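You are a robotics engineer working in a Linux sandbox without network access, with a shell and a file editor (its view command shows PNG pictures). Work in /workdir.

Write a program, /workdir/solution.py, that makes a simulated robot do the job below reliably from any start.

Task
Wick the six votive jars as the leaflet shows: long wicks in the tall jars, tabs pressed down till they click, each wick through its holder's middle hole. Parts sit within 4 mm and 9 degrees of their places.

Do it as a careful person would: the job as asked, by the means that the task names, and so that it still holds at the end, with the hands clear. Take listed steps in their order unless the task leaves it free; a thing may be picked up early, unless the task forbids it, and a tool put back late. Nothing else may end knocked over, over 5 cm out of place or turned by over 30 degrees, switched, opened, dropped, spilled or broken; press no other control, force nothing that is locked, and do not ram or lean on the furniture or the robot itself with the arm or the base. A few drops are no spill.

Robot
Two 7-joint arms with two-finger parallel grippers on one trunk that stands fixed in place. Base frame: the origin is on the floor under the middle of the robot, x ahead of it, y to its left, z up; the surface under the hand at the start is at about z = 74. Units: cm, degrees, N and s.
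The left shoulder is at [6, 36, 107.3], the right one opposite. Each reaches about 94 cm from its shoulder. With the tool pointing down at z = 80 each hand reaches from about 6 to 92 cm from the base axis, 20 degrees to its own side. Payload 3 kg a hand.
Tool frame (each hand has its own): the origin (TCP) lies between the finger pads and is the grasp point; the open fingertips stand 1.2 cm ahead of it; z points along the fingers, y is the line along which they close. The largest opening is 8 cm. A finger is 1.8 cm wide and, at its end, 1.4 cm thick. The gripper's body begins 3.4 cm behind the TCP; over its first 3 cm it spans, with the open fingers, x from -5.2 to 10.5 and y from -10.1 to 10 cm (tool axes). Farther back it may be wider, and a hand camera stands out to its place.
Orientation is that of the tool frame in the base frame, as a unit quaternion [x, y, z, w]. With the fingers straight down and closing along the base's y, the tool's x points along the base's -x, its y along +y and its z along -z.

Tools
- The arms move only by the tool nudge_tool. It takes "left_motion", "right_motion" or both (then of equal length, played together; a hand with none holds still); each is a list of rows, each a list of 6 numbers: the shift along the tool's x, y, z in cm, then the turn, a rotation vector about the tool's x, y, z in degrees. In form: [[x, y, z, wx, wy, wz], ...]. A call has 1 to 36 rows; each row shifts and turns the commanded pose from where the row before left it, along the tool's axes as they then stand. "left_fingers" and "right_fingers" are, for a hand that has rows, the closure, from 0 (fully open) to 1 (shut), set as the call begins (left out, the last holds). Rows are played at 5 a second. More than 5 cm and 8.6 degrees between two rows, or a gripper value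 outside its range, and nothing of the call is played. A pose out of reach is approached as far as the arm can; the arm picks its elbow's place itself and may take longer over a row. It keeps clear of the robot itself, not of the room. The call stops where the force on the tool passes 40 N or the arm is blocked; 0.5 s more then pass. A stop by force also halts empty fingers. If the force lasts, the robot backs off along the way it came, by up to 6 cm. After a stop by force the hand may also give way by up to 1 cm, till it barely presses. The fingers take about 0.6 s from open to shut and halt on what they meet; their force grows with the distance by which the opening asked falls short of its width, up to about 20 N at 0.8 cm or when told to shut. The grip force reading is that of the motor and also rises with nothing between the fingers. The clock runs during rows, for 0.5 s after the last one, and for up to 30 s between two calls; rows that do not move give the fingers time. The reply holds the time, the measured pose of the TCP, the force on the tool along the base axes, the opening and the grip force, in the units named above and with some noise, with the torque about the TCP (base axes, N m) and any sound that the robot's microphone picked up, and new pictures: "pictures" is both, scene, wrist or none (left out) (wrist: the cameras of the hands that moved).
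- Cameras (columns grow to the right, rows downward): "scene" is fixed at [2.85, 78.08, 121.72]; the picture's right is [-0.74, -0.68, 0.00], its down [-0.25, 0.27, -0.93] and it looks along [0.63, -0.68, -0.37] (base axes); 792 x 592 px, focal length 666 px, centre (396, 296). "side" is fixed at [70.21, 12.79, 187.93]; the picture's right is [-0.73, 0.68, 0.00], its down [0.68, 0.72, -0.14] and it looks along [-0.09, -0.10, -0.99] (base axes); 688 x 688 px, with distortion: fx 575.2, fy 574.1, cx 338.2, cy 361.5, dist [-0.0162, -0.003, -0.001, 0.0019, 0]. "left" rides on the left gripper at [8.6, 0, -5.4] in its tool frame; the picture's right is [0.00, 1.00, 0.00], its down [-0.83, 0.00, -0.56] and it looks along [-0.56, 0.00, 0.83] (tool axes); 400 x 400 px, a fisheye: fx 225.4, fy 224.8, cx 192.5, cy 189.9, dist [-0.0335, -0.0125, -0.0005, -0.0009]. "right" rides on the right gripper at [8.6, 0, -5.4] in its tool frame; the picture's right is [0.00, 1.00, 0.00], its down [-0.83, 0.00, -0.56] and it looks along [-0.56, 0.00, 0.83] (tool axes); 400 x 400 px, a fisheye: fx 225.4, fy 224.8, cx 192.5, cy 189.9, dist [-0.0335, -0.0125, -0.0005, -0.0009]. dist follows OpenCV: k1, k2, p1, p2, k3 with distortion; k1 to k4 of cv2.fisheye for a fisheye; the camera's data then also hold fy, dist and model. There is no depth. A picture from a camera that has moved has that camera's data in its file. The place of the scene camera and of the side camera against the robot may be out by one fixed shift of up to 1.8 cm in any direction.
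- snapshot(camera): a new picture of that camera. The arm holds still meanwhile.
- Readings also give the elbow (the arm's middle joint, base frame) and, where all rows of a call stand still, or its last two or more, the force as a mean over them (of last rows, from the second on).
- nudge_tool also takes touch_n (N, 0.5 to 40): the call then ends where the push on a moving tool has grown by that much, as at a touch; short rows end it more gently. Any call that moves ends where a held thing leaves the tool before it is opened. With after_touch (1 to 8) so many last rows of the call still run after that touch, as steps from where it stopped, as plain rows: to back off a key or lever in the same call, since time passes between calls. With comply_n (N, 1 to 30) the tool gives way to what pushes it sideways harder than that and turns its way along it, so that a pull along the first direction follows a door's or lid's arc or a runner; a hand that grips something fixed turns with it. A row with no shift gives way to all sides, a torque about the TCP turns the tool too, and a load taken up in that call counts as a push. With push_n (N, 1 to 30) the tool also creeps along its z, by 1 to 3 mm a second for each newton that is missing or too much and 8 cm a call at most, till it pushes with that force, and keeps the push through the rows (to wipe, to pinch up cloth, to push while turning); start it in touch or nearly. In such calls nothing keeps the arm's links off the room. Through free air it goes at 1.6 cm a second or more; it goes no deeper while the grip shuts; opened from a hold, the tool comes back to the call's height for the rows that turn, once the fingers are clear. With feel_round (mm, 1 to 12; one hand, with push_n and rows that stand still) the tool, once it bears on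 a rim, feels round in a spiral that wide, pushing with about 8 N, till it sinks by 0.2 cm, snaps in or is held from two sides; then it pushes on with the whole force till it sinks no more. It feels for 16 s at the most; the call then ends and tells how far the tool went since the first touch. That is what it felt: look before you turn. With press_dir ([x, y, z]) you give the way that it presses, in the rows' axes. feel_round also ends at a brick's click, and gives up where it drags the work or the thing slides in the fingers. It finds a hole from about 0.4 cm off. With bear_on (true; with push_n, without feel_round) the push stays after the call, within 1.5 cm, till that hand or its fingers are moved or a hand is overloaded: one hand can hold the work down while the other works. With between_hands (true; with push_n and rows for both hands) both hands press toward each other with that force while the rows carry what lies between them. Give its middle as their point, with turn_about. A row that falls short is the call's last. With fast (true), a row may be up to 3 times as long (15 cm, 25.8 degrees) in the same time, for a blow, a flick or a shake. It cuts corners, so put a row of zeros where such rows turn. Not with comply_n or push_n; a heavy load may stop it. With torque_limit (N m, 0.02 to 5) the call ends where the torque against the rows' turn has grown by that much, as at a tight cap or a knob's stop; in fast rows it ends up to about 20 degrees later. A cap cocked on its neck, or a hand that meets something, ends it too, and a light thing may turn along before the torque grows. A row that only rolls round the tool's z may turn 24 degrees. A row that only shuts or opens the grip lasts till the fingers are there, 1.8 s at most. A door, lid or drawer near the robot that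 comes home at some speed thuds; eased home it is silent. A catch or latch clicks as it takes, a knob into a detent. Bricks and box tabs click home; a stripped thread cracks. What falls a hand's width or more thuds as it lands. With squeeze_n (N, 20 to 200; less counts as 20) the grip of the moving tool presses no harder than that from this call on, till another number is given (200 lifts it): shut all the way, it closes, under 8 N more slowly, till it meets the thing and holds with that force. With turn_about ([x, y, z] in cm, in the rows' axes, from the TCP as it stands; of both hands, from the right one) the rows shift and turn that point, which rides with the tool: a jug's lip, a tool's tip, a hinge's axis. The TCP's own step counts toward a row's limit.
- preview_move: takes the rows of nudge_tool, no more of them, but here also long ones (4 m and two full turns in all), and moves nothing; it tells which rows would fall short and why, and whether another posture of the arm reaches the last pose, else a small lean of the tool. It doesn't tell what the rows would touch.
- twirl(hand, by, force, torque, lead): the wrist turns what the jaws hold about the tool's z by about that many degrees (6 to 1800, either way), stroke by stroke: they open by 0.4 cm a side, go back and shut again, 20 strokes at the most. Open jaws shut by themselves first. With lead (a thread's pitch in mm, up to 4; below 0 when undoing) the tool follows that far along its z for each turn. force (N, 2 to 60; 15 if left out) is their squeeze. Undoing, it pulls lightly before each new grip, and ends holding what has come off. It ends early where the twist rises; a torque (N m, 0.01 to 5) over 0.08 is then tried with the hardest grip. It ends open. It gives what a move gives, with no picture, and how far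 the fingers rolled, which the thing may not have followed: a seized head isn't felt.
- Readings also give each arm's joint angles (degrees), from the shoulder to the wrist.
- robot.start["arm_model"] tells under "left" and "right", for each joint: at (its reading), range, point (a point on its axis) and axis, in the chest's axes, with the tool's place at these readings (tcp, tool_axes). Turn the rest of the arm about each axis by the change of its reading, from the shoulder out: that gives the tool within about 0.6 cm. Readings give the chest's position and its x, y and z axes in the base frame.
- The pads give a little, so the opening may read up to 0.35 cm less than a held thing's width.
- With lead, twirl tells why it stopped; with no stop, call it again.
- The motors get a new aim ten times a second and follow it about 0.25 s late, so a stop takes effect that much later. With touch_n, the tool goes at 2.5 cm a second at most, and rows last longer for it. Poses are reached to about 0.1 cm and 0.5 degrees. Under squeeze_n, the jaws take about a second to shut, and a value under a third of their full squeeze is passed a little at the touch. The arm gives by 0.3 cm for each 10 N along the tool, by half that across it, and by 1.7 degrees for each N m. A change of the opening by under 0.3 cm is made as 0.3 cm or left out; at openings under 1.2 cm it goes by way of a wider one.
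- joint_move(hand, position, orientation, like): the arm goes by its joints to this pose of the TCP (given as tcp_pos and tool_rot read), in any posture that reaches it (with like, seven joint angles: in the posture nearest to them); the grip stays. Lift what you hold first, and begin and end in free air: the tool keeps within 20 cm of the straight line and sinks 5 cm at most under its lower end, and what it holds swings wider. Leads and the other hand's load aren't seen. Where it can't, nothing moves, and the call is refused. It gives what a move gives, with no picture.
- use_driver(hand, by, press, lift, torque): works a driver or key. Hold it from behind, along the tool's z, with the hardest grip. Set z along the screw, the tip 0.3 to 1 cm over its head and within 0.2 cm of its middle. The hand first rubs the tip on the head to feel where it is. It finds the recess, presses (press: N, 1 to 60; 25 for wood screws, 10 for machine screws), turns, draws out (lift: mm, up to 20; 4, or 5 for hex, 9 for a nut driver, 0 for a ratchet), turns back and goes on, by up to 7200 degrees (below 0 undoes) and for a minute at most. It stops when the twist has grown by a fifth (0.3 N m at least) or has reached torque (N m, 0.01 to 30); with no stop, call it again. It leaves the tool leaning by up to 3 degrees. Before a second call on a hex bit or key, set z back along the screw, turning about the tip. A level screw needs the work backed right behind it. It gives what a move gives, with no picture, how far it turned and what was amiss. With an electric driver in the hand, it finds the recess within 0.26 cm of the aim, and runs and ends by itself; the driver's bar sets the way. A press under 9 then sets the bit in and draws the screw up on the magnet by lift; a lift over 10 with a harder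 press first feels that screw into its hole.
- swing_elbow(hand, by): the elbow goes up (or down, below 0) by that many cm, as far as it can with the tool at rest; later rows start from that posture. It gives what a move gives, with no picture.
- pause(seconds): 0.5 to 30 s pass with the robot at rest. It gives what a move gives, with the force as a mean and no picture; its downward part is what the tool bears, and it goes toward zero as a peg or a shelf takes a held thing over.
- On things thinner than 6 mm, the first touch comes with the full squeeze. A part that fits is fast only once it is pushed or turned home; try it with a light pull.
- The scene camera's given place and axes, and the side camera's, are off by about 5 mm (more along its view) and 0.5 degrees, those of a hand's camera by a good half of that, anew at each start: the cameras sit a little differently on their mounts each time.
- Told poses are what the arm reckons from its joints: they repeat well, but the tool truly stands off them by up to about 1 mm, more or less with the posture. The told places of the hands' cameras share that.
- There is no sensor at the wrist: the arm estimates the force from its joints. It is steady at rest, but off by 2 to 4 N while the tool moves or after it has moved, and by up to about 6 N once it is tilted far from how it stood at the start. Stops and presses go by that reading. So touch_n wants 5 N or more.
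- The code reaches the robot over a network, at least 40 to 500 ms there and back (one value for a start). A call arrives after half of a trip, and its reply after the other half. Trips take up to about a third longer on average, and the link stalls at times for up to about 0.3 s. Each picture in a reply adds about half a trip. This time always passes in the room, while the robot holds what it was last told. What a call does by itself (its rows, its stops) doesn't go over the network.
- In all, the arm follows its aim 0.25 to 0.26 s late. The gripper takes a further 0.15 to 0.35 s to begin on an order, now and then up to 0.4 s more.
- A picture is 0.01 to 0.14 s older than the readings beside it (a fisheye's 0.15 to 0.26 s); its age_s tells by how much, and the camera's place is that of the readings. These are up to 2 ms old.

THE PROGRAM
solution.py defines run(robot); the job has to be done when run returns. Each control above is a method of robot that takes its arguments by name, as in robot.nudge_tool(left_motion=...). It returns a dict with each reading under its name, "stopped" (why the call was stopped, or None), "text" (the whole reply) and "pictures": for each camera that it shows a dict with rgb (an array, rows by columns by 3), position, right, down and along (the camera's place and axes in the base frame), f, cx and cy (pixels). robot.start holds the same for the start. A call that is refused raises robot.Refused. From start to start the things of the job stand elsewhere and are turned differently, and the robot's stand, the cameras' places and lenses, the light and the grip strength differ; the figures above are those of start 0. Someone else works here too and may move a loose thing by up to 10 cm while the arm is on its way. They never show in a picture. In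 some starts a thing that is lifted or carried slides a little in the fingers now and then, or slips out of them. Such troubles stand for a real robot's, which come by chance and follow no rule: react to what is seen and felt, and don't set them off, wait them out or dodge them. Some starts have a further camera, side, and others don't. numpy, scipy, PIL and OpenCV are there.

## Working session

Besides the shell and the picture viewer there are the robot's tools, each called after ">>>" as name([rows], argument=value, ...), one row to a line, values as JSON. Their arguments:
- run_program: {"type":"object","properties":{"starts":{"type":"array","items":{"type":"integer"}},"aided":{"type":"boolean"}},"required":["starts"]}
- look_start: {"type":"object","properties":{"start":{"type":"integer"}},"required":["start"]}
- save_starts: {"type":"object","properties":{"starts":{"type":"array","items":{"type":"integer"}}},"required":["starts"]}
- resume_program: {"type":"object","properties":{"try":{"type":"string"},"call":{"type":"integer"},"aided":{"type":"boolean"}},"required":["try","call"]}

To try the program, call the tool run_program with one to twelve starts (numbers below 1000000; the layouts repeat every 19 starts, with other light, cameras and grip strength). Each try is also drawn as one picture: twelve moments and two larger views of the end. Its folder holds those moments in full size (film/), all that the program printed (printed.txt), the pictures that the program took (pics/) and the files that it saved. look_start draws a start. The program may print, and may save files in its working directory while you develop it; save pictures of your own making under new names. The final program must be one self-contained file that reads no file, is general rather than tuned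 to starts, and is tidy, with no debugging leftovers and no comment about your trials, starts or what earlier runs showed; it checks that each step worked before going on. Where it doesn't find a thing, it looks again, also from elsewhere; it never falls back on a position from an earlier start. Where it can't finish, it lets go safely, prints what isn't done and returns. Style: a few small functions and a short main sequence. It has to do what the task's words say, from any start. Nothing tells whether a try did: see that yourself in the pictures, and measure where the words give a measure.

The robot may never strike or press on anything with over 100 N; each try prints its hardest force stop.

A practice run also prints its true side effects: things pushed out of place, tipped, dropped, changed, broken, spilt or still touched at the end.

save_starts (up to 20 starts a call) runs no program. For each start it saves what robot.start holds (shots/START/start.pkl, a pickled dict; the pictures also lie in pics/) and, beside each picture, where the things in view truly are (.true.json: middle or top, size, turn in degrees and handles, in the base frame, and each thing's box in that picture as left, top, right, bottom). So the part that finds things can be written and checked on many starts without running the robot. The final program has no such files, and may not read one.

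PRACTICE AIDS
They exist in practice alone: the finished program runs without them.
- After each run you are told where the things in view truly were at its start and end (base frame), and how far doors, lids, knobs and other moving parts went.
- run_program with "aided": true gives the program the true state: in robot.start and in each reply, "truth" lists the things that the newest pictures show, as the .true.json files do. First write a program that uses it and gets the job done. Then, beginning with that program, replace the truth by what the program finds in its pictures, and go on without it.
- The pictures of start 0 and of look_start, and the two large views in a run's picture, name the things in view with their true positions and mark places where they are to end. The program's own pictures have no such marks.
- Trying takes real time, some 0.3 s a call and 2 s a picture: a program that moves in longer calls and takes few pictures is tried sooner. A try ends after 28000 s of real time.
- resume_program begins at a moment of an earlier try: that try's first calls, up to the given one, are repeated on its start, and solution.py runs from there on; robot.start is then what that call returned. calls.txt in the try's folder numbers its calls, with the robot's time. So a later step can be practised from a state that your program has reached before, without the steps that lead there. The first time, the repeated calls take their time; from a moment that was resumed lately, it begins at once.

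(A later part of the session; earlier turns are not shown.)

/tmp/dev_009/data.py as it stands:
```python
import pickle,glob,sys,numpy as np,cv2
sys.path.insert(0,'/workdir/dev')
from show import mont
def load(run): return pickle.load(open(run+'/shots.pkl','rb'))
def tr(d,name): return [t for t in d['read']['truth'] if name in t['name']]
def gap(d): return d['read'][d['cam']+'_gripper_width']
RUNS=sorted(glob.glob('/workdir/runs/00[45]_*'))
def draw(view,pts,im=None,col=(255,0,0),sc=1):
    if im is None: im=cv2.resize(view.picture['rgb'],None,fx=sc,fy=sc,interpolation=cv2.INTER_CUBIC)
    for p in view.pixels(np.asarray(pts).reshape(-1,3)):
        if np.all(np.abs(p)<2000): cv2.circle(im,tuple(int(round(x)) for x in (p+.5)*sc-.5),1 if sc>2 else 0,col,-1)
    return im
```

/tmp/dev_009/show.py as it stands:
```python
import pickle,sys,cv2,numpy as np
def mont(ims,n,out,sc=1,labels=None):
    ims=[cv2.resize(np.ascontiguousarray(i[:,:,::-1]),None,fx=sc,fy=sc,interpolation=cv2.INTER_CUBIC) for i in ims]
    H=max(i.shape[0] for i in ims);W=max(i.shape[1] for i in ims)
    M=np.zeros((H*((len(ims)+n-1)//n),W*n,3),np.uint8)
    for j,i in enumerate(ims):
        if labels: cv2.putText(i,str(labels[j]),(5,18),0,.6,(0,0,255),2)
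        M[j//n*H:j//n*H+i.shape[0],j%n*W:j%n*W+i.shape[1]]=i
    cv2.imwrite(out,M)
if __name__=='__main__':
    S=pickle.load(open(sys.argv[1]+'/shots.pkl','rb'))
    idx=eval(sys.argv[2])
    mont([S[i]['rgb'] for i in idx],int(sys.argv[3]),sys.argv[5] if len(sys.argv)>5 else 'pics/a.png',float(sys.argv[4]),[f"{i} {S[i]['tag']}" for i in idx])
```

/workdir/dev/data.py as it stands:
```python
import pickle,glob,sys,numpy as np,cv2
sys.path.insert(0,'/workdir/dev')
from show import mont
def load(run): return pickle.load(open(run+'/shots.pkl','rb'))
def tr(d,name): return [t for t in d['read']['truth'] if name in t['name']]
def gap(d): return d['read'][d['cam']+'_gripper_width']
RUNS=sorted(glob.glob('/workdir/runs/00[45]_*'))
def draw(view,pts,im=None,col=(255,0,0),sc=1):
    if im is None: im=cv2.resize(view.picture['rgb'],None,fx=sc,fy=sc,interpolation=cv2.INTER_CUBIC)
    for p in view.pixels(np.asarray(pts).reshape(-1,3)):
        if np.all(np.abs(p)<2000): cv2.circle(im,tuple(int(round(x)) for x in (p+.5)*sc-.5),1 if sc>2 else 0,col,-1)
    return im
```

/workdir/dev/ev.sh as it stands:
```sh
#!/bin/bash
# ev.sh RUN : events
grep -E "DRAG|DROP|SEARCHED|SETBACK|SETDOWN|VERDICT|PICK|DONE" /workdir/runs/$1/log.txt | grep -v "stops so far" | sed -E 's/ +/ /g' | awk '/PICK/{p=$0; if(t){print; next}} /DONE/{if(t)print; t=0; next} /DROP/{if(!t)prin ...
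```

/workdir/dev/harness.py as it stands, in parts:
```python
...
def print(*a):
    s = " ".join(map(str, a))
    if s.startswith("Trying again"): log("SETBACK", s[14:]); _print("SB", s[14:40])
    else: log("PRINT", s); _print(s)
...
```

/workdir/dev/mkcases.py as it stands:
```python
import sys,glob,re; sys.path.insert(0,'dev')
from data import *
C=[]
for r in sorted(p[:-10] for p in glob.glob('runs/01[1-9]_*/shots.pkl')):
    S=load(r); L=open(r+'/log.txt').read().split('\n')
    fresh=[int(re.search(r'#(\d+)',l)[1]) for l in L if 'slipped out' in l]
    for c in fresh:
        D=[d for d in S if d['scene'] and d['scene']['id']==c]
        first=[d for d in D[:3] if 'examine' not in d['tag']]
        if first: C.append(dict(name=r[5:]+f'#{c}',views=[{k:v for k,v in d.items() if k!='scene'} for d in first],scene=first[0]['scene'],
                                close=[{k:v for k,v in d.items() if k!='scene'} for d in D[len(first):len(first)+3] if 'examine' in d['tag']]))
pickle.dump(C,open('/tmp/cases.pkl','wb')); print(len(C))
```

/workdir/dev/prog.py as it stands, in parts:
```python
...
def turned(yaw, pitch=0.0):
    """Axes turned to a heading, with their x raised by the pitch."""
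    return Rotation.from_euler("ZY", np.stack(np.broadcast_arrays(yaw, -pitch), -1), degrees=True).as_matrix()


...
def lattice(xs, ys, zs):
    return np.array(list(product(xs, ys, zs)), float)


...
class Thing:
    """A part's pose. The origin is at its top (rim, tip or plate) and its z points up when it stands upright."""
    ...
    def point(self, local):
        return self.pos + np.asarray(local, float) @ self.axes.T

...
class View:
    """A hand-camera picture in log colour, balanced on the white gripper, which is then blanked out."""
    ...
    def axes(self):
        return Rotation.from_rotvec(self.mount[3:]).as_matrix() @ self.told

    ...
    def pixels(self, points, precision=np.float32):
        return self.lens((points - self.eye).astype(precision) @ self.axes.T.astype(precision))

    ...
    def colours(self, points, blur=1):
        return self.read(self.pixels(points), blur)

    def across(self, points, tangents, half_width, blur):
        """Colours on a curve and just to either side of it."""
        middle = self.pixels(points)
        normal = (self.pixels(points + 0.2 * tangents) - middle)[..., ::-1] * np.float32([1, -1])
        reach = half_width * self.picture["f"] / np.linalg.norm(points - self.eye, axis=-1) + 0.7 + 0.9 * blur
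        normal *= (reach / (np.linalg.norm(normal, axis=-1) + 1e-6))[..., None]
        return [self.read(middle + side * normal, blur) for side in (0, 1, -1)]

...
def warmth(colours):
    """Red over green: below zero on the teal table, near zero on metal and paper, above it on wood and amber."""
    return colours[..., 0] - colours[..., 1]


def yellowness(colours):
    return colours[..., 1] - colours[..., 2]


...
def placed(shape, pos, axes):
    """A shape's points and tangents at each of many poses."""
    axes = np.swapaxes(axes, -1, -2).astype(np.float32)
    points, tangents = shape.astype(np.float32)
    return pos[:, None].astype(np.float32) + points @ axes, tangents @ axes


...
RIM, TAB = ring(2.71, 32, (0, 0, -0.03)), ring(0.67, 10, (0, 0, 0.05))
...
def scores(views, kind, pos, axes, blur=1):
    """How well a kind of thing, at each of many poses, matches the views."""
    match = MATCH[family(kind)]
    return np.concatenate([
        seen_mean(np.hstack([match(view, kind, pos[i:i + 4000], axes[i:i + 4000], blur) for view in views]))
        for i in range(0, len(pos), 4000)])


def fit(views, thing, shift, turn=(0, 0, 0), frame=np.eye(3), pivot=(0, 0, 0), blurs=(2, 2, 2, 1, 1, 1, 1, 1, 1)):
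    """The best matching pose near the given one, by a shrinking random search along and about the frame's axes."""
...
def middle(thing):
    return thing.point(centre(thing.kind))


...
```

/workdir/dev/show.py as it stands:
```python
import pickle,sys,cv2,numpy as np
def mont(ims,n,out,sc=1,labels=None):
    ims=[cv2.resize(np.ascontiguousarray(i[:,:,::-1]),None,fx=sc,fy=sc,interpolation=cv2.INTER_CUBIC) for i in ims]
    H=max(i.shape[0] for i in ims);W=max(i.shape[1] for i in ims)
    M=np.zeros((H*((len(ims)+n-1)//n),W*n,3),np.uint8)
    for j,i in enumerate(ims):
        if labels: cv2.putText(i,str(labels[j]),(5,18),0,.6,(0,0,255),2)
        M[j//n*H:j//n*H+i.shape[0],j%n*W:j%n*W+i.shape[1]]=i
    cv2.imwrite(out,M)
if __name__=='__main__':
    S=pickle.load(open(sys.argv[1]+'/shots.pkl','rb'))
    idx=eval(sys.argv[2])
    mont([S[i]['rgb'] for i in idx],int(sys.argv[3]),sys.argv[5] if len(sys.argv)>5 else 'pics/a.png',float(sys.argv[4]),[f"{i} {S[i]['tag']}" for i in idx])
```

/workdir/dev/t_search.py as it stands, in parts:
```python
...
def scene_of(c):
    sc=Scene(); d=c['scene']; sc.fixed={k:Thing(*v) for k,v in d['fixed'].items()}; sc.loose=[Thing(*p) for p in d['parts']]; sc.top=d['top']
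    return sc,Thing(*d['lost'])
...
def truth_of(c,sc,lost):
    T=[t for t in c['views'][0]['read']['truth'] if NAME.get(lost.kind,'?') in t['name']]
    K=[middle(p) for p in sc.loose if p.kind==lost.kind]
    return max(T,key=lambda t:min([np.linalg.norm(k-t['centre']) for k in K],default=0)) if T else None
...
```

>>> run_program(starts=[87,88,89,90,91,93,94,96], aided=true)

```text
start 87: the program ran to its end; ended at 1334 s after 467 calls; force stops 0; side effects: none; picture: runs/019_start87/film.png
truly, at the start (base frame, cm): pouring board middle [58.9, 19.7, 75.1], turned -94.0 degrees; tall votive jar middle [47.2, 43.7, 77.9], turned 159.0 degrees; small wick holder middle [51.1, -1.8, 76.5], turned -3.0 degrees; tall votive jar middle [78.7, 53.0, 77.9], turned -56.0 degrees; small wick holder middle [50.9, -6.0, 76.5], turned -3.0 degrees; tall votive jar middle [49.2, 66.6, 77.9], turned -46.0 degrees; small wick holder middle [50.6, -10.3, 76.5], turned -3.0 degrees; short votive jar middle [73.1, 63.2, 76.7], turned 21.0 degrees; small wick holder middle [50.3, -14.6, 76.5], turned -3.0 degrees; short votive jar middle [61.6, 68.0, 76.7], turned -123.0 degrees; small wick holder middle [50.1, -18.9, 76.5], turned -3.0 degrees; short votive jar middle [55.5, 53.5, 76.7], turned 32.0 degrees; small wick holder middle [49.8, -23.2, 76.5], turned -3.0 degrees; long wick middle [70.5, -6.8, 79.7], turned 79.0 degrees; long wick middle [69.7, -10.8, 79.7], turned 79.0 degrees; long wick middle [68.9, -14.7, 79.7], turned 79.0 degrees
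truly, at the end (base frame, cm): pouring board middle [58.9, 19.7, 75.1], turned -94.0 degrees; tall votive jar middle [63.1, 9.4, 78.9], turned 115.0 degrees; small wick holder middle [63.2, 9.5, 82.5], turned -5.0 degrees; tall votive jar middle [63.8, 19.4, 78.9], turned -87.0 degrees; small wick holder middle [54.1, 1.7, 74.4], turned -3.0 degrees; tall votive jar middle [64.6, 29.4, 78.9], turned -75.0 degrees; small wick holder middle [64.5, 29.4, 82.5], turned -5.0 degrees; short votive jar middle [53.8, 20.1, 77.7], turned -10.0 degrees; small wick holder middle [63.8, 19.4, 82.5], turned -5.0 degrees; short votive jar middle [54.6, 30.1, 77.7], turned -153.0 degrees; small wick holder middle [58.6, 1.7, 74.6], turned -32.0 degrees; short votive jar middle [53.1, 10.2, 77.7], turned -14.0 degrees; small wick holder middle [59.5, 2.4, 74.9], turned -19.0 degrees; long wick middle [64.6, 29.4, 80.5], turned 94.0 degrees; long wick middle [63.8, 19.4, 80.5], turned 93.0 degrees; long wick middle [63.1, 9.4, 80.5], turned 102.0 degrees
SB a part slipped out of the 
SB a part slipped out of the 
SB a part slipped out of the 
SB the fingers didn't get hol
SB the fingers didn't get hol
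SB the fingers didn't get hol
Not fitted: ['holder', 'holder', 'holder']
VERDICT 3 bad; calls 458 clock 1334

start 88: the program ran to its end; ended at 816 s after 418 calls; force stops 0; side effects: none; picture: runs/019_start88/film.png
truly, at the start (base frame, cm): pouring board middle [62.9, 26.0, 75.1], turned 5.0 degrees; tall votive jar middle [74.6, 44.4, 77.9], turned 101.0 degrees; small wick holder middle [58.7, 7.2, 76.5], turned -17.0 degrees; tall votive jar middle [65.2, 54.5, 77.9], turned -16.0 degrees; small wick holder middle [57.5, 3.1, 76.5], turned -17.0 degrees; tall votive jar middle [59.1, 67.4, 77.9], turned 1.0 degrees; small wick holder middle [56.2, -1.1, 76.5], turned -17.0 degrees; short votive jar middle [62.4, 75.5, 76.7], turned 76.0 degrees; small wick holder middle [55.0, -5.2, 76.5], turned -17.0 degrees; short votive jar middle [74.8, 66.7, 76.7], turned 72.0 degrees; small wick holder middle [53.7, -9.3, 76.5], turned -17.0 degrees; short votive jar middle [51.7, 77.5, 76.7], turned 41.0 degrees; small wick holder middle [52.5, -13.4, 76.5], turned -17.0 degrees; long wick middle [74.7, 6.0, 79.7], turned 86.0 degrees; long wick middle [74.4, 2.0, 79.7], turned 86.0 degrees; long wick middle [74.1, -2.0, 79.7], turned 86.0 degrees
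truly, at the end (base frame, cm): pouring board middle [62.9, 26.0, 75.1], turned 5.0 degrees; tall votive jar middle [53.4, 20.1, 78.9], turned 87.0 degrees; small wick holder middle [73.2, 22.0, 82.5], turned -85.0 degrees; tall votive jar middle [63.3, 20.9, 78.9], turned -47.0 degrees; small wick holder middle [63.4, 21.0, 82.5], turned -86.0 degrees; tall votive jar middle [73.2, 22.0, 78.9], turned -43.0 degrees; small wick holder middle [53.5, 20.1, 82.5], turned -85.0 degrees; short votive jar middle [62.3, 31.0, 77.7], turned 91.0 degrees; small wick holder middle [72.3, 32.0, 80.1], turned -85.0 degrees; short votive jar middle [52.5, 30.1, 77.7], turned 11.0 degrees; small wick holder middle [62.5, 31.1, 80.1], turned -85.0 degrees; short votive jar middle [72.3, 31.9, 77.7], turned 41.0 degrees; small wick holder middle [52.6, 30.2, 80.1], turned -85.0 degrees; long wick middle [53.4, 20.1, 80.5], turned 91.0 degrees; long wick middle [63.3, 20.9, 80.5], turned 99.0 degrees; long wick middle [73.2, 22.0, 80.5], turned 101.0 degrees
SB a part slipped out of the 
SB a part slipped out of the 
All six jars are wicked.
VERDICT 0 bad; calls 412 clock 816

start 89: the program ran to its end; ended at 2494 s after 756 calls; force stops 0; side effects: none; picture: runs/019_start89/film.png
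truly, at the start (base frame, cm): pouring board middle [68.7, 21.6, 75.1], turned 6.0 degrees; tall votive jar middle [67.3, 51.1, 77.9], turned -178.0 degrees; small wick holder middle [59.3, -1.2, 76.5], turned 12.0 degrees; tall votive jar middle [84.1, 51.3, 77.9], turned 91.0 degrees; small wick holder middle [60.2, -5.4, 76.5], turned 12.0 degrees; tall votive jar middle [61.6, 42.3, 77.9], turned 53.0 degrees; small wick holder middle [61.1, -9.6, 76.5], turned 12.0 degrees; short votive jar middle [77.1, 70.7, 76.7], turned -64.0 degrees; small wick holder middle [62.0, -13.8, 76.5], turned 12.0 degrees; short votive jar middle [52.8, 52.4, 76.7], turned 47.0 degrees; small wick holder middle [62.9, -18.0, 76.5], turned 12.0 degrees; short votive jar middle [74.8, 41.4, 76.7], turned 88.0 degrees; small wick holder middle [63.9, -22.2, 76.5], turned 12.0 degrees; long wick middle [77.7, -5.7, 79.7], turned 102.0 degrees; long wick middle [78.6, -9.6, 79.7], turned 102.0 degrees; long wick middle [79.4, -13.5, 79.7], turned 102.0 degrees
truly, at the end (base frame, cm): pouring board middle [68.7, 21.6, 75.1], turned 6.0 degrees; tall votive jar middle [79.2, 17.8, 78.9], turned 152.0 degrees; small wick holder middle [69.2, 16.5, 82.5], turned -84.0 degrees; tall votive jar middle [69.2, 16.6, 78.9], turned 61.0 degrees; small wick holder middle [71.9, 3.9, 74.5], turned 45.0 degrees; tall votive jar middle [59.4, 15.5, 78.9], turned 38.0 degrees; small wick holder middle [79.1, 17.9, 82.5], turned -83.0 degrees; short votive jar middle [68.1, 26.6, 77.7], turned 134.0 degrees; small wick holder middle [59.4, 15.6, 82.5], turned 96.0 degrees; short votive jar middle [78.0, 27.7, 77.7], turned -27.0 degrees; small wick holder middle [78.1, 27.8, 80.1], turned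 -83.0 degrees; short votive jar middle [58.2, 25.3, 77.7], turned 47.0 degrees; small wick holder middle [68.0, 26.6, 80.1], turned -84.0 degrees; long wick middle [69.2, 16.6, 80.5], turned 116.0 degrees; long wick middle [59.4, 15.5, 80.5], turned 132.0 degrees; long wick middle [79.2, 17.8, 80.5], turned 101.0 degrees
SB a part slipped out of the 
SB a short jar isn't where it
SB a part slipped out of the 
SB the fingers didn't get hol
SB a part slipped out of the 
SB a holder isn't where it wa
CRASH , line 1687, in call
    if _ST["calls"] > OPT.get("calls", 900) or _time.time() - _ST["t0"] > OPT.get("wall", 2100): raise KeyboardInterrupt("cap")
                                                                                                 ^^^^^^^^^^^^^^^^^^^^^^^^^^^^^^
KeyboardInterrupt: cap

VERDICT 1 bad; calls 749 clock 2403

start 90: the program ran to its end; ended at 1202 s after 524 calls; force stops 0; side effects: none; picture: runs/019_start90/film.png
truly, at the start (base frame, cm): pouring board middle [56.6, 18.2, 75.1], turned 179.0 degrees; tall votive jar middle [47.9, 46.6, 77.9], turned 162.0 degrees; small wick holder middle [53.4, 2.6, 76.5], turned -17.0 degrees; tall votive jar middle [58.1, 61.1, 77.9], turned -30.0 degrees; small wick holder middle [52.2, -1.5, 76.5], turned -17.0 degrees; tall votive jar middle [60.9, 72.3, 77.9], turned -108.0 degrees; small wick holder middle [50.9, -5.6, 76.5], turned -17.0 degrees; short votive jar middle [51.0, 33.1, 76.7], turned 93.0 degrees; small wick holder middle [49.7, -9.7, 76.5], turned -17.0 degrees; short votive jar middle [65.5, 47.1, 76.7], turned 97.0 degrees; small wick holder middle [48.4, -13.8, 76.5], turned -17.0 degrees; short votive jar middle [45.7, 61.5, 76.7], turned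 57.0 degrees; small wick holder middle [47.2, -17.9, 76.5], turned -17.0 degrees; long wick middle [77.8, 1.7, 79.7], turned 64.0 degrees; long wick middle [76.0, -1.9, 79.7], turned 64.0 degrees; long wick middle [74.3, -5.5, 79.7], turned 64.0 degrees
truly, at the end (base frame, cm): pouring board middle [56.6, 18.2, 75.1], turned 179.0 degrees; tall votive jar middle [66.6, 13.0, 78.9], turned 132.0 degrees; small wick holder middle [46.5, 23.2, 80.1], turned 89.0 degrees; tall votive jar middle [46.5, 13.3, 78.9], turned -89.0 degrees; small wick holder middle [66.6, 12.9, 82.5], turned -91.0 degrees; tall votive jar middle [56.7, 13.2, 78.9], turned -151.0 degrees; small wick holder middle [56.7, 13.1, 82.5], turned -92.0 degrees; short votive jar middle [66.5, 23.1, 77.7], turned 48.0 degrees; small wick holder middle [46.4, 13.2, 82.5], turned -92.0 degrees; short votive jar middle [46.6, 23.2, 77.7], turned 35.0 degrees; small wick holder middle [66.3, 23.0, 80.1], turned -92.0 degrees; short votive jar middle [56.6, 23.1, 77.7], turned -49.0 degrees; small wick holder middle [56.6, 23.1, 80.1], turned -91.0 degrees; long wick middle [66.6, 13.0, 80.5], turned 65.0 degrees; long wick middle [46.5, 13.3, 80.5], turned 65.0 degrees; long wick middle [56.7, 13.2, 80.5], turned 76.0 degrees
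SB a part slipped out of the 
SB a part slipped out of the 
All six jars are wicked.
VERDICT 0 bad; calls 518 clock 1202

start 91: the program ran to its end; ended at 872 s after 424 calls; force stops 0; side effects: none; picture: runs/019_start91/film.png
truly, at the start (base frame, cm): pouring board middle [69.4, 16.7, 75.1], turned -91.0 degrees; tall votive jar middle [61.0, 62.1, 77.9], turned 120.0 degrees; small wick holder middle [62.7, -10.7, 76.5], turned 0.0 degrees; tall votive jar middle [79.6, 68.6, 77.9], turned 141.0 degrees; small wick holder middle [62.6, -15.0, 76.5], turned 0.0 degrees; tall votive jar middle [69.6, 58.1, 77.9], turned -175.0 degrees; small wick holder middle [62.6, -19.3, 76.5], turned 0.0 degrees; short votive jar middle [75.8, 48.7, 76.7], turned 48.0 degrees; small wick holder middle [62.6, -23.6, 76.5], turned 0.0 degrees; short votive jar middle [57.7, 44.6, 76.7], turned -122.0 degrees; small wick holder middle [62.6, -27.9, 76.5], turned 0.0 degrees; short votive jar middle [57.0, 53.2, 76.7], turned -178.0 degrees; small wick holder middle [62.5, -32.2, 76.5], turned 0.0 degrees; long wick middle [71.6, -5.8, 79.7], turned 93.0 degrees; long wick middle [71.8, -9.8, 79.7], turned 93.0 degrees; long wick middle [72.1, -13.8, 79.7], turned 93.0 degrees
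truly, at the end (base frame, cm): pouring board middle [69.4, 16.7, 75.1], turned -91.0 degrees; tall votive jar middle [74.4, 16.6, 78.9], turned 74.0 degrees; small wick holder middle [74.4, 26.7, 82.5], turned -1.0 degrees; tall votive jar middle [74.5, 26.6, 78.9], turned 111.0 degrees; small wick holder middle [74.3, 16.6, 82.5], turned -1.0 degrees; tall votive jar middle [74.2, 6.5, 78.9], turned 155.0 degrees; small wick holder middle [74.0, 6.6, 82.5], turned -1.0 degrees; short votive jar middle [64.3, 16.8, 77.7], turned 55.0 degrees; small wick holder middle [64.6, 26.7, 80.1], turned -2.0 degrees; short votive jar middle [64.2, 6.7, 77.7], turned -131.0 degrees; small wick holder middle [64.3, 16.8, 80.1], turned -1.0 degrees; short votive jar middle [64.7, 26.8, 77.7], turned 166.0 degrees; small wick holder middle [64.2, 6.7, 80.1], turned -1.0 degrees; long wick middle [74.5, 26.6, 80.5], turned 101.0 degrees; long wick middle [74.4, 16.6, 80.5], turned 103.0 degrees; long wick middle [74.2, 6.5, 80.5], turned 103.0 degrees
SB a part slipped out of the 
SB a part slipped out of the 
SB the arm was stopped on its
All six jars are wicked.
VERDICT 0 bad; calls 416 clock 872

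start 93: the program ran to its end; ended at 1426 s after 902 calls; force stops 0; side effects: pour wick is still touched; picture: runs/019_start93/film.png
truly, at the start (base frame, cm): pouring board middle [59.1, 17.4, 75.1], turned -91.0 degrees; tall votive jar middle [58.7, 41.1, 77.9], turned 7.0 degrees; small wick holder middle [48.9, -2.8, 76.5], turned 0.0 degrees; tall votive jar middle [81.6, 39.2, 77.9], turned -22.0 degrees; small wick holder middle [49.0, -7.1, 76.5], turned 0.0 degrees; tall votive jar middle [42.0, 54.0, 77.9], turned -134.0 degrees; small wick holder middle [49.0, -11.4, 76.5], turned 0.0 degrees; short votive jar middle [40.2, 40.7, 76.7], turned -143.0 degrees; small wick holder middle [49.0, -15.7, 76.5], turned 0.0 degrees; short votive jar middle [39.2, 28.5, 76.7], turned 51.0 degrees; small wick holder middle [49.1, -20.0, 76.5], turned 0.0 degrees; short votive jar middle [59.8, 51.6, 76.7], turned 171.0 degrees; small wick holder middle [49.1, -24.3, 76.5], turned 0.0 degrees; long wick middle [60.8, -5.8, 79.7], turned 104.0 degrees; long wick middle [61.8, -9.7, 79.7], turned 104.0 degrees; long wick middle [62.8, -13.6, 79.7], turned 104.0 degrees
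truly, at the end (base frame, cm): pouring board middle [59.1, 17.4, 75.1], turned -91.0 degrees; tall votive jar middle [63.9, 7.3, 78.9], turned -22.0 degrees; small wick holder middle [48.9, -2.8, 76.5], turned 0.0 degrees; tall votive jar middle [64.1, 17.3, 78.9], turned -37.0 degrees; small wick holder middle [49.0, -7.1, 76.5], turned 0.0 degrees; tall votive jar middle [86.9, 44.6, 76.9], turned 15.0 degrees; small wick holder middle [49.0, -11.4, 76.5], turned 0.0 degrees; short votive jar middle [54.0, 17.3, 77.7], turned -158.0 degrees; small wick holder middle [49.0, -15.7, 76.5], turned 0.0 degrees; short votive jar middle [53.9, 7.4, 77.7], turned 36.0 degrees; small wick holder middle [49.1, -20.0, 76.5], turned 0.0 degrees; short votive jar middle [54.2, 27.4, 77.7], turned 141.0 degrees; small wick holder middle [49.1, -24.3, 76.5], turned 0.0 degrees; long wick middle [64.1, 17.3, 80.5], turned 99.0 degrees; long wick middle [63.9, 7.3, 80.5], turned 107.0 degrees; long wick middle [64.6, 27.1, 79.8], turned 128.0 degrees
SB the arm was stopped on its
SB a wick's tab didn't click.
SB a wick's tab didn't click.
SB a wick's tab didn't click.
SB a wick's tab didn't click.
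SB a wick's tab didn't click.
SB a wick's tab didn't click.
SB a wick's tab didn't click.
SB a wick's tab didn't click.
SB a wick's tab didn't click.
SB a wick's tab didn't click.
SB a wick's tab didn't click.
SB a wick's tab didn't click.
SB a wick's tab didn't click.
CRASH , line 1687, in call
    if _ST["calls"] > OPT.get("calls", 900) or _time.time() - _ST["t0"] > OPT.get("wall", 2100): raise KeyboardInterrupt("cap")
                                                                                                 ^^^^^^^^^^^^^^^^^^^^^^^^^^^^^^
KeyboardInterrupt: cap

VERDICT 8 bad; calls 901 clock 1426

start 94: the program ran to its end; ended at 1686 s after 527 calls; force stops 0; side effects: none; picture: runs/019_start94/film.png
truly, at the start (base frame, cm): pouring board middle [62.8, 26.5, 75.1], turned -177.0 degrees; tall votive jar middle [80.4, 59.2, 77.9], turned 132.0 degrees; small wick holder middle [60.7, 8.6, 76.5], turned 3.0 degrees; tall votive jar middle [67.2, 81.2, 77.9], turned -167.0 degrees; small wick holder middle [60.9, 4.3, 76.5], turned 3.0 degrees; tall votive jar middle [87.4, 68.5, 77.9], turned -2.0 degrees; small wick holder middle [61.1, 0.0, 76.5], turned 3.0 degrees; short votive jar middle [69.9, 50.7, 76.7], turned -6.0 degrees; small wick holder middle [61.3, -4.3, 76.5], turned 3.0 degrees; short votive jar middle [51.4, 67.1, 76.7], turned -20.0 degrees; small wick holder middle [61.5, -8.6, 76.5], turned 3.0 degrees; short votive jar middle [52.2, 51.2, 76.7], turned -72.0 degrees; small wick holder middle [61.8, -12.9, 76.5], turned 3.0 degrees; long wick middle [75.6, 9.9, 79.7], turned 80.0 degrees; long wick middle [74.9, 5.9, 79.7], turned 80.0 degrees; long wick middle [74.3, 2.0, 79.7], turned 80.0 degrees
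truly, at the end (base frame, cm): pouring board middle [60.4, 16.7, 75.1], turned -174.0 degrees; tall votive jar middle [56.3, 6.4, 79.0], turned -41.0 degrees; small wick holder middle [60.2, 3.7, 76.5], turned 16.0 degrees; tall votive jar middle [50.9, 10.6, 78.9], turned 148.0 degrees; small wick holder middle [60.7, 0.5, 76.5], turned 5.0 degrees; tall votive jar middle [60.9, 11.7, 78.9], turned -137.0 degrees; small wick holder middle [49.9, 20.6, 80.1], turned 97.0 degrees; short votive jar middle [59.8, 21.7, 77.7], turned -66.0 degrees; small wick holder middle [50.9, 10.6, 82.5], turned 97.0 degrees; short votive jar middle [69.8, 22.6, 77.7], turned -65.0 degrees; small wick holder middle [61.0, 11.6, 82.5], turned 96.0 degrees; short votive jar middle [49.9, 20.6, 77.7], turned -132.0 degrees; small wick holder middle [62.5, -16.6, 76.5], turned 5.0 degrees; long wick middle [77.1, 9.1, 75.7], turned -155.0 degrees; long wick middle [50.9, 10.6, 80.5], turned 83.0 degrees; long wick middle [60.9, 11.7, 80.5], turned 106.0 degrees
SB a part slipped out of the 
SB a part slipped out of the 
SB the board isn't where it w
SB a long wick isn't where it
SB a long wick isn't where it
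SB a long wick isn't where it
SB a short wick isn't where i
SB a short wick isn't where i
SB a short wick isn't where i
SB a holder has moved.
Not fitted: ['tall jar', 'long wick', 'holder', 'short wick', 'holder', 'short wick', 'holder']
VERDICT 5 bad; calls 521 clock 1685

start 96: the program ran to its end; ended at 1085 s after 435 calls; force stops 0; side effects: none; picture: runs/019_start96/film.png
truly, at the start (base frame, cm): pouring board middle [48.3, 23.7, 75.1], turned 6.0 degrees; tall votive jar middle [52.4, 55.3, 77.9], turned 172.0 degrees; small wick holder middle [34.7, 4.9, 76.5], turned 24.0 degrees; tall votive jar middle [57.2, 66.8, 77.9], turned -52.0 degrees; small wick holder middle [36.4, 0.9, 76.5], turned 24.0 degrees; tall votive jar middle [36.1, 57.7, 77.9], turned 144.0 degrees; small wick holder middle [38.1, -3.0, 76.5], turned 24.0 degrees; short votive jar middle [60.8, 49.0, 76.7], turned 83.0 degrees; small wick holder middle [39.9, -6.9, 76.5], turned 24.0 degrees; short votive jar middle [34.4, 43.9, 76.7], turned 174.0 degrees; small wick holder middle [41.6, -10.9, 76.5], turned 24.0 degrees; short votive jar middle [40.6, 75.1, 76.7], turned -126.0 degrees; small wick holder middle [43.3, -14.8, 76.5], turned 24.0 degrees; long wick middle [59.2, -1.1, 79.7], turned 123.0 degrees; long wick middle [61.3, -4.4, 79.7], turned 123.0 degrees; long wick middle [63.5, -7.8, 79.7], turned 123.0 degrees
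truly, at the end (base frame, cm): pouring board middle [48.3, 23.7, 75.1], turned 6.0 degrees; tall votive jar middle [38.8, 17.6, 78.9], turned 127.0 degrees; small wick holder middle [58.6, 19.7, 82.5], turned 96.0 degrees; tall votive jar middle [48.7, 18.6, 78.9], turned -96.0 degrees; small wick holder middle [48.7, 18.6, 82.5], turned 96.0 degrees; tall votive jar middle [58.7, 19.6, 78.9], turned 100.0 degrees; small wick holder middle [38.8, 17.6, 82.5], turned 96.0 degrees; short votive jar middle [37.8, 27.5, 77.7], turned 22.0 degrees; small wick holder middle [57.6, 29.6, 80.1], turned -84.0 degrees; short votive jar middle [47.7, 28.5, 77.7], turned -153.0 degrees; small wick holder middle [47.8, 28.5, 80.1], turned 96.0 degrees; short votive jar middle [57.7, 29.7, 77.7], turned -126.0 degrees; small wick holder middle [37.7, 27.4, 80.1], turned 96.0 degrees; long wick middle [38.8, 17.6, 80.5], turned 123.0 degrees; long wick middle [48.7, 18.6, 80.5], turned 123.0 degrees; long wick middle [58.7, 19.6, 80.5], turned 138.0 degrees
SB a part slipped out of the 
SB a part slipped out of the 
SB a holder isn't where it wa
All six jars are wicked.
VERDICT 0 bad; calls 429 clock 1085
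```

```bash
cd /workdir; dev/ev.sh 019_start94 170 | head -24; grep -E "board <|confirm <board" runs/019_start94/log.txt | cut -c1-190 | head -12
```

```text
 159.3 #49 PICK left <tall jar [80.1 58.92 77.9 ] y0 l0 s0.61 | err [-0.3 -0.28 -0. ]> (0, 0, -0.8) [80.1 58.92 81. 15. 0. ] gap 8.0 skew 0 cost 1.0
186.5 #58 slip
 273.8 #78 SEARCHED nothing
 273.8 #79 PICK left <tall jar [66.64 81.12 77.9 ] y0 l0 s0.64 | err [-0.56 -0.08 -0. ]> (0, 0, -0.8) [66.64 81.12 81. 30. 0. ] gap 8.0 skew 0 cost 0.1
 315.5 #96 DONE seat_jar
 315.5 #97 PICK left <tall jar [87.03 68.41 77.9 ] y0 l0 s0.56 | err [-0.37 -0.09 -0. ]> (0, 0, -0.8) [86.81 68.36 81.3 15. 38. ] gap 8.0 skew 0 cost 3.5
343.1 #106 slip
 403.6 #120 SEARCHED <tall jar [88.08 56.16 76.9 ] y114 l90 s0.46 | err [-0.22 -0.14 -0. ] tilt90>
 403.6 #129 PICK left <tall jar [88.08 56.16 76.9 ] y114 l90 s0.46 | err [-0.22 -0.14 -0. ] tilt90> (0, 0, -4.5) [ 87.25 55.79 77.73 -156.42 -20. ] gap 8.0 skew 0 cost 8.
 439.3 #135 SETDOWN <tall jar [70. 64. 76.9] y0 l90 s0.00 | err [-18.3 7.8 0. ] tilt90> 0
 463.6 #147 PICK left <tall jar [70.15 64.2 76.9 ] y1 l90 s0.50 | err [ 0.25 -0.1 0. ] tilt90> (0, 0, -0.8) [66.96 64.17 77.14 0.5 20. ] gap 8.0 skew 0 cost 2.5
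 475.6 #152 SETDOWN <tall jar [66. 64. 77.9] y0 l0 s0.00 | err [-3.9 -0.2 1. ] tilt90> 135
 497.9 #163 PICK left <tall jar [65.71 63.97 77.9 ] y0 l0 s0.79 | err [-0.19 -0.03 -0. ]> (0, 0, -0.8) [65.71 63.97 81. 30. 0. ] gap 8.0 skew 0 cost 0.1
 521.4 #172 SETBACK the board isn't where it was.
 521.4 #172 SETDOWN <tall jar [60. 44. 77.9] y0 l0 s0.00 | err [-3.3 22.4 -4.4] tilt4> 0
 558.8 #190 PICK left <tall jar [60.25 44.44 77.9 ] y0 l0 s0.76 | err [ 0.15 -0.16 -0. ]> (0, 0, -0.8) [60.25 44.44 81. 0. 0. ] gap 8.0 skew 0 cost 0.1
 590.0 #205 DONE seat_jar
 678.0 #225 SEARCHED nothing
 736.9 #237 SEARCHED nothing
 831.9 #257 SEARCHED <tall jar [56.54 6.3 79.1 ] y-41 l90 s0.38 | err [ 0.24 -0.1 0.1 ] tilt90>
 831.9 #258 PICK left <short jar [52.39 50.83 76.7 ] y0 l0 s0.52 | err [ 0.19 -0.37 0. ]> (0, 0, -0.8) [52.39 50.83 78.6 15. 0. ] gap 8.0 skew 0 cost 0.0
 870.5 #274 DONE seat_jar
 943.9 #312 SETBACK a long wick isn't where it was.
1010.5 #325 SEARCHED <long wick [74.78 1.1 79.75] y-59 l0 s0.57 | err [ 0.08 -0.1 0.05]>
 159.3 #48    confirm <board [62.96 25.72 75.1 ] y3 l0 s0.50 | err [ 0.16 -0.78  0.  ] dy-0> -> <board [62.83 26.36 75.1 ] y3 l0 s0.68 | err [ 0.03 -0.14  0.  ] dy-0>
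 159.3 #48 board <board [62.83 26.36 75.1 ] y3 l0 s0.68 | err [ 0.03 -0.14  0.  ] dy-0>
 303.1 #88    confirm <board [62.83 26.36 75.1 ] y3 l0 s0.68 | err [ 0.03 -0.14  0.  ] dy-0> -> <board [62.73 26.47 75.1 ] y3 l0 s0.48 | err [-0.07 -0.03  0.  ] dy0>
 521.4 #172    confirm <board [62.73 26.47 75.1 ] y3 l0 s0.48 | err [2.33 9.77 0.  ] dy-3> -> None
 552.2 #186    confirm <board [62.73 26.47 75.1 ] y3 l0 s0.48 | err [2.33 9.77 0.  ] dy-3> -> None
 558.8 #189 board <board [60.51 16.59 75.1 ] y7 l0 s0.64 | err [ 0.11 -0.11  0.  ] dy1>
 578.7 #198    confirm <board [60.51 16.59 75.1 ] y7 l0 s0.64 | err [ 0.11 -0.11  0.  ] dy1> -> <board [60.35 16.57 75.1 ] y7 l0 s0.52 | err [-0.05 -0.13  0.  ] dy1>
 859.4 #267    confirm <board [60.35 16.57 75.1 ] y7 l0 s0.52 | err [-0.05 -0.13  0.  ] dy1> -> <board [60.43 16.72 75.1 ] y7 l0 s0.48 | err [0.03 0.02 0.  ] dy1>
 890.6 #284    confirm <board [60.43 16.72 75.1 ] y7 l0 s0.48 | err [0.03 0.02 0.  ] dy1> -> <board [60.41 16.59 75.1 ] y7 l0 s0.47 | err [ 0.01 -0.11  0.  ] dy1>
 923.8 #301    confirm <board [60.41 16.59 75.1 ] y7 l0 s0.47 | err [ 0.01 -0.11  0.  ] dy1> -> <board [60.38 16.52 75.1 ] y6 l0 s0.48 | err [-0.02 -0.18  0.  ] dy0>
1675.6 #519    confirm <board [60.38 16.52 75.1 ] y6 l0 s0.48 | err [-0.02 -0.18  0.  ] dy0> -> <board [60.37 16.66 75.1 ] y7 l0 s0.47 | err [-0.03 -0.04  0.  ] dy1>
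1675.6 #519 board <board [60.37 16.66 75.1 ] y7 l0 s0.47 | err [-0.03 -0.04  0.  ] dy1>
```

```bash
cd /workdir; grep -B8 -A3 "SETBACK the arm was stopped" runs/019_start93/log.txt | cut -c1-210; grep -B5 "SETBACK the arm was stopped" runs/019_start91/log.txt | cut -c1-210
```

```text
 196.9 #87    lower left 0.0 [-1.5  2.2  1.4] 
 198.6 #88    got 5.75 <tall jar [41.86 53.91 77.9 ] y-0 l0 s0.75 | err [-0.14 -0.09 -0.  ]>
 204.1 #91    shot 27 left [64.08 27.39 85.21  0.    0.06] assemble/fit_all/advance/seat_jar
 204.1 #91    load <tall jar [64.11 27.37 82.  ] y-30 l0 s0.75 | err [-0.19 -0.03 -0.  ]> -> <tall jar [64.11 27.37 82.  ] y-30 l0 s0.75 | err [-0.19 -0.03 -0.  ]>
 204.1 #91    confirm <board [58.98 17.43 75.1 ] y89 l0 s0.54 | err [-0.12  0.03  0.  ] dy0> -> <board [58.89 17.36 75.1 ] y89 l0 s0.51 | err [-0.21 -0.04  0.  ] dy0>
 207.7 #94    lower left -0.04 [-0.9 -0.6  1.3] <tall jar [64.11 27.31 78.86] y-30 l0 s0.75 | err [-0.19 -0.09 -0.04]>
 209.5 #96    DROP
 209.5 #96    miss left [64.08 27.32 86.96  0.11  0.  ] the arm was stopped on its way
 209.5 #96 SETBACK the arm was stopped on its way.
 209.5 #97 PICK left <short jar [39.36 28.27 76.7 ] y0 l0 s0.41 | err [ 0.16 -0.23  0.  ]> (0, 0, -0.8) [ 39.36  28.27  78.6  -15.     0.  ] gap 8.0 skew 0 cost 0.2
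 222.9 #100    shot 28 left [ 39.36  28.27  83.67 -15.     0.  ] assemble/fit_all/advance/pick
 222.9 #100    confirm <short jar [39.36 28.27 76.7 ] y0 l0 s0.41 | err [ 0.16 -0.23  0.  ]> -> <short jar [39.12 28.42 76.7 ] y0 l0 s0.72 | err [-0.08 -0.08  0.  ]>
 440.3 #187    load <short jar [64.44 26.72 80.82] y-15 l0 s0.72 | err [0.04 0.02 0.02]> -> <short jar [64.44 26.72 80.82] y-15 l0 s0.72 | err [0.04 0.02 0.02]>
 440.3 #187    confirm <board [69.41 16.73 75.1 ] y90 l0 s0.44 | err [0.01 0.03 0.  ] dy1> -> <board [69.38 16.59 75.1 ] y89 l0 s0.41 | err [-0.02 -0.11  0.  ] dy-0>
 444.2 #190    lower left -0.01 [-2.6  1.   0.6] <short jar [64.62 26.74 77.69] y-14 l0 s0.72 | err [ 0.02  0.04 -0.01]>
 446.0 #192    DROP
 446.0 #192    miss left [64.56 26.74 84.53  0.34  0.11] the arm was stopped on its way
 446.0 #192 SETBACK the arm was stopped on its way.
```

```bash
cd /workdir; python - <<'E'
import sys; sys.path.insert(0,'dev')
from data import *
last=None
for i,d in enumerate(load('runs/019_start94')):
    b=tr(d,'board')[0]['centre']
    if b!=last: print(i,d['call'],round(d['read']['clock']),d['cam'],b,d['tag'],d['aim'].round(1),[(t['centre'],t['tilt']) for t in tr(d,'tall')])
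    last=b
E
awk '/#58 SETBACK/,/#79 PICK/' runs/019_start94/log.txt | cut -c1-190 | grep -v shot;  awk '/#163 PICK/,/#172 SETBACK/' runs/019_start94/log.txt | cut -c1-220
```

```text
0 3 5 left [62.8, 26.5, 75.1] survey/looks_from [ 68.  15. 104.   0. -20.] [([80.4, 59.2, 77.9], 0), ([67.2, 81.2, 77.9], 0), ([87.4, 68.5, 77.9], 0)]
47 172 521 left [60.4, 16.7, 75.1] assemble/fit_all/advance/seat_jar [ 63.   21.5  85.2 -15.    0. ] [([57.8, 17.6, 79.0], 90), ([50.9, 10.7, 78.9], 0), ([63.3, 21.6, 82.3], 4)]
 186.5 #58 SETBACK a part slipped out of the fingers.
 186.5 #58 SEARCH tall jar [61.58 32.76 84.12] [([62.6, 31.3, 79.6], 104.0, 21)]
 206.3 #65    likeliest 
        <tall jar [75.26 35.69 80.74] y0 l4 s0.29 | err [12.66  4.39  1.14] tilt21> 
        <tall jar [68.37 35.03 79.1 ] y-51 l90 s0.28 | err [ 5.77  3.73 -0.5 ] tilt21> 
        <tall jar [71.73 29.17 79.1 ] y-3 l90 s0.27 | err [ 9.13 -2.13 -0.5 ] tilt21>
 244.3 #71    likeliest 
        <tall jar [75.42 36.1  79.88] y179 l163 s0.28 | err [12.82  4.8   0.28] tilt21>
 273.8 #78    likeliest 
        <tall jar [68.8  34.93 79.62] y-150 l58 s0.21 | err [6.2  3.63 0.02] tilt21>
 273.8 #78 SEARCHED nothing
 273.8 #79 PICK left <tall jar [66.64 81.12 77.9 ] y0 l0 s0.64 | err [-0.56 -0.08 -0.  ]> (0, 0, -0.8) [66.64 81.12 81.   30.    0.  ] gap 8.0 skew 0 cost 0.1
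 497.9 #163 PICK left <tall jar [65.71 63.97 77.9 ] y0 l0 s0.79 | err [-0.19 -0.03 -0.  ]> (0, 0, -0.8) [65.71 63.97 81.   30.    0.  ] gap 8.0 skew 0 cost 0.1
 506.9 #165    shot 46 left [65.71 63.97 86.   30.    0.  ] assemble/fit_all/advance/pick
 506.9 #165    confirm <tall jar [65.71 63.97 77.9 ] y0 l0 s0.79 | err [-0.19 -0.03 -0.  ]> -> <tall jar [65.91 63.85 77.9 ] y0 l0 s0.76 | err [ 0.01 -0.15 -0.  ]>
 511.4 #168    lower left -0.03 [ 2.5 -1.2  0.4] 
 513.7 #169    got 5.69 <tall jar [65.91 63.84 77.9 ] y0 l0 s0.76 | err [ 0.01  0.04 -0.  ]>
 521.4 #172    shot 47 left [ 62.97  21.5   85.2  -15.     0.03] assemble/fit_all/advance/seat_jar
 521.4 #172    load <tall jar [63.07 21.45 82.15] y-45 l0 s0.76 | err [-0.23 -0.15 -0.15] tilt4> -> <tall jar [62.98 21.45 82.38] y-45 l2 s0.39 | err [-0.32 -0.15  0.08] tilt4>
 521.4 #172    confirm <board [62.73 26.47 75.1 ] y3 l0 s0.48 | err [2.33 9.77 0.  ] dy-3> -> None
 521.4 #172 SETBACK the board isn't where it was.
```

```bash
cd /workdir; sed -i "s/runs\/01\[1-9\]_\*/runs\/0[12][0-9]_*/" dev/mkcases.py; sed -i "s/^for r in sorted(\(.*\)):/for r in [r for r in sorted(\1) if r[5:8]>'010']:/" dev/mkcases.py; python dev/mkcases.py; cat > dev/t_j94.py <<'E'
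import sys; sys.path.insert(0,'dev')
from t_search import *
import warnings; warnings.simplefilter('ignore')
ims=[]
for c in pickle.load(open('/tmp/cases.pkl','rb')):
    if c['scene']['lost'][0]!='tall jar': continue
    sc,lost=scene_of(c); t=truth_of(c,sc,lost)
    if t['centre'][2]<78.5: continue
    V=[View(d,d['mount'],d['gap']) for d in c['views']]
    R=[Thing('tall jar',np.array(t['centre'])+a[:,2]*3.9,a) for a in turned(np.arange(0,360,10.),t['tilt'])]
    p=R[scores(V,'tall jar',np.array([q.pos for q in R]),np.array([q.axes for q in R]),2).argmax()]
    p=fit(V,p,(.15,.15,.1),(1,1,0))
    pts,tan=placed(RIM,p.pos[None],p.axes[None])
    M=[np.nanmean(np.concatenate([v.across(pts,tan,.13,1)[k][0] for v in V]),0) for k in range(3)]
    body=np.concatenate([v.colours(p.point(lattice((-1,1),(-1,1),(-2,-4,-6)))) for v in V]).reshape(-1,3)
    print(c['name'],t['centre'],t['tilt'],f'{p.score:.2f}',*[np.array([warmth(m),yellowness(m),m[1]]).round(2).tolist() for m in M+[np.nanmean(body,0)]])
    if len(ims)<6 and c['name'][9:11] in ('94','93'):
        for v in V:
            x,y=v.pixels(middle(p)[None])[0].astype(int); im=cv2.copyMakeBorder(v.picture['rgb'],70,70,70,70,0)[y:y+140,x:x+140]; ims.append(cv2.resize(im,(280,280),interpolation=cv2.INTER_CUBIC))
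cv2.imwrite('/tmp/v.png',np.vstack([np.hstack(ims[:3]),np.hstack(ims[3:6])])[...,::-1])
E
python dev/t_j94.py | sed -E 's/([0-9]\.[0-9]{2})[0-9]+/\1/g'
```

```text
165
011_start28#91 [59.7, 38.6, 78.7] 25 0.57 [0.23, 0.30, -0.57] [0.10, 0.25, -0.55] [0.05, 0.20, -0.5] [0.21, 0.36, -0.63]
012_start32#56 [60.2, 24.4, 80.1] 0 0.34 [0.31, 0.37, -0.51] [0.25, 0.40, -0.38] [0.23, 0.30, -0.43] [0.34, 0.43, -0.55]
012_start40#55 [53.2, 42.6, 78.7] 27 0.56 [0.21, 0.30, -0.56] [0.10, 0.27, -0.56] [0.02, 0.18, -0.47] [0.21, 0.34, -0.63]
018_start86#92 [71.6, 11.0, 78.9] 0 0.33 [0.28, 0.36, -0.55] [0.25, 0.43, -0.54] [0.11, 0.23, -0.43] [0.31, 0.41, -0.64]
018_start93#109 [64.1, 27.3, 78.9] 0 0.21 [0.25, 0.31, -0.60] [0.25, 0.38, -0.58] [0.14, 0.23, -0.54] [0.28, 0.38, -0.73]
019_start88#76 [63.4, 20.9, 78.9] 0 0.31 [0.28, 0.36, -0.5] [0.27, 0.41, -0.46] [0.18, 0.28, -0.40] [0.28, 0.38, -0.57]
019_start94#58 [62.6, 31.3, 79.6] 21 0.18 [0.33, 0.38, -0.51] [0.31, 0.43, -0.5] [0.23, 0.31, -0.40] [0.33, 0.40, -0.62]
019_start96#80 [58.8, 19.7, 78.9] 0 0.34 [0.25, 0.34, -0.49] [0.23, 0.40, -0.44] [0.12, 0.25, -0.37] [0.30, 0.40, -0.62]
```

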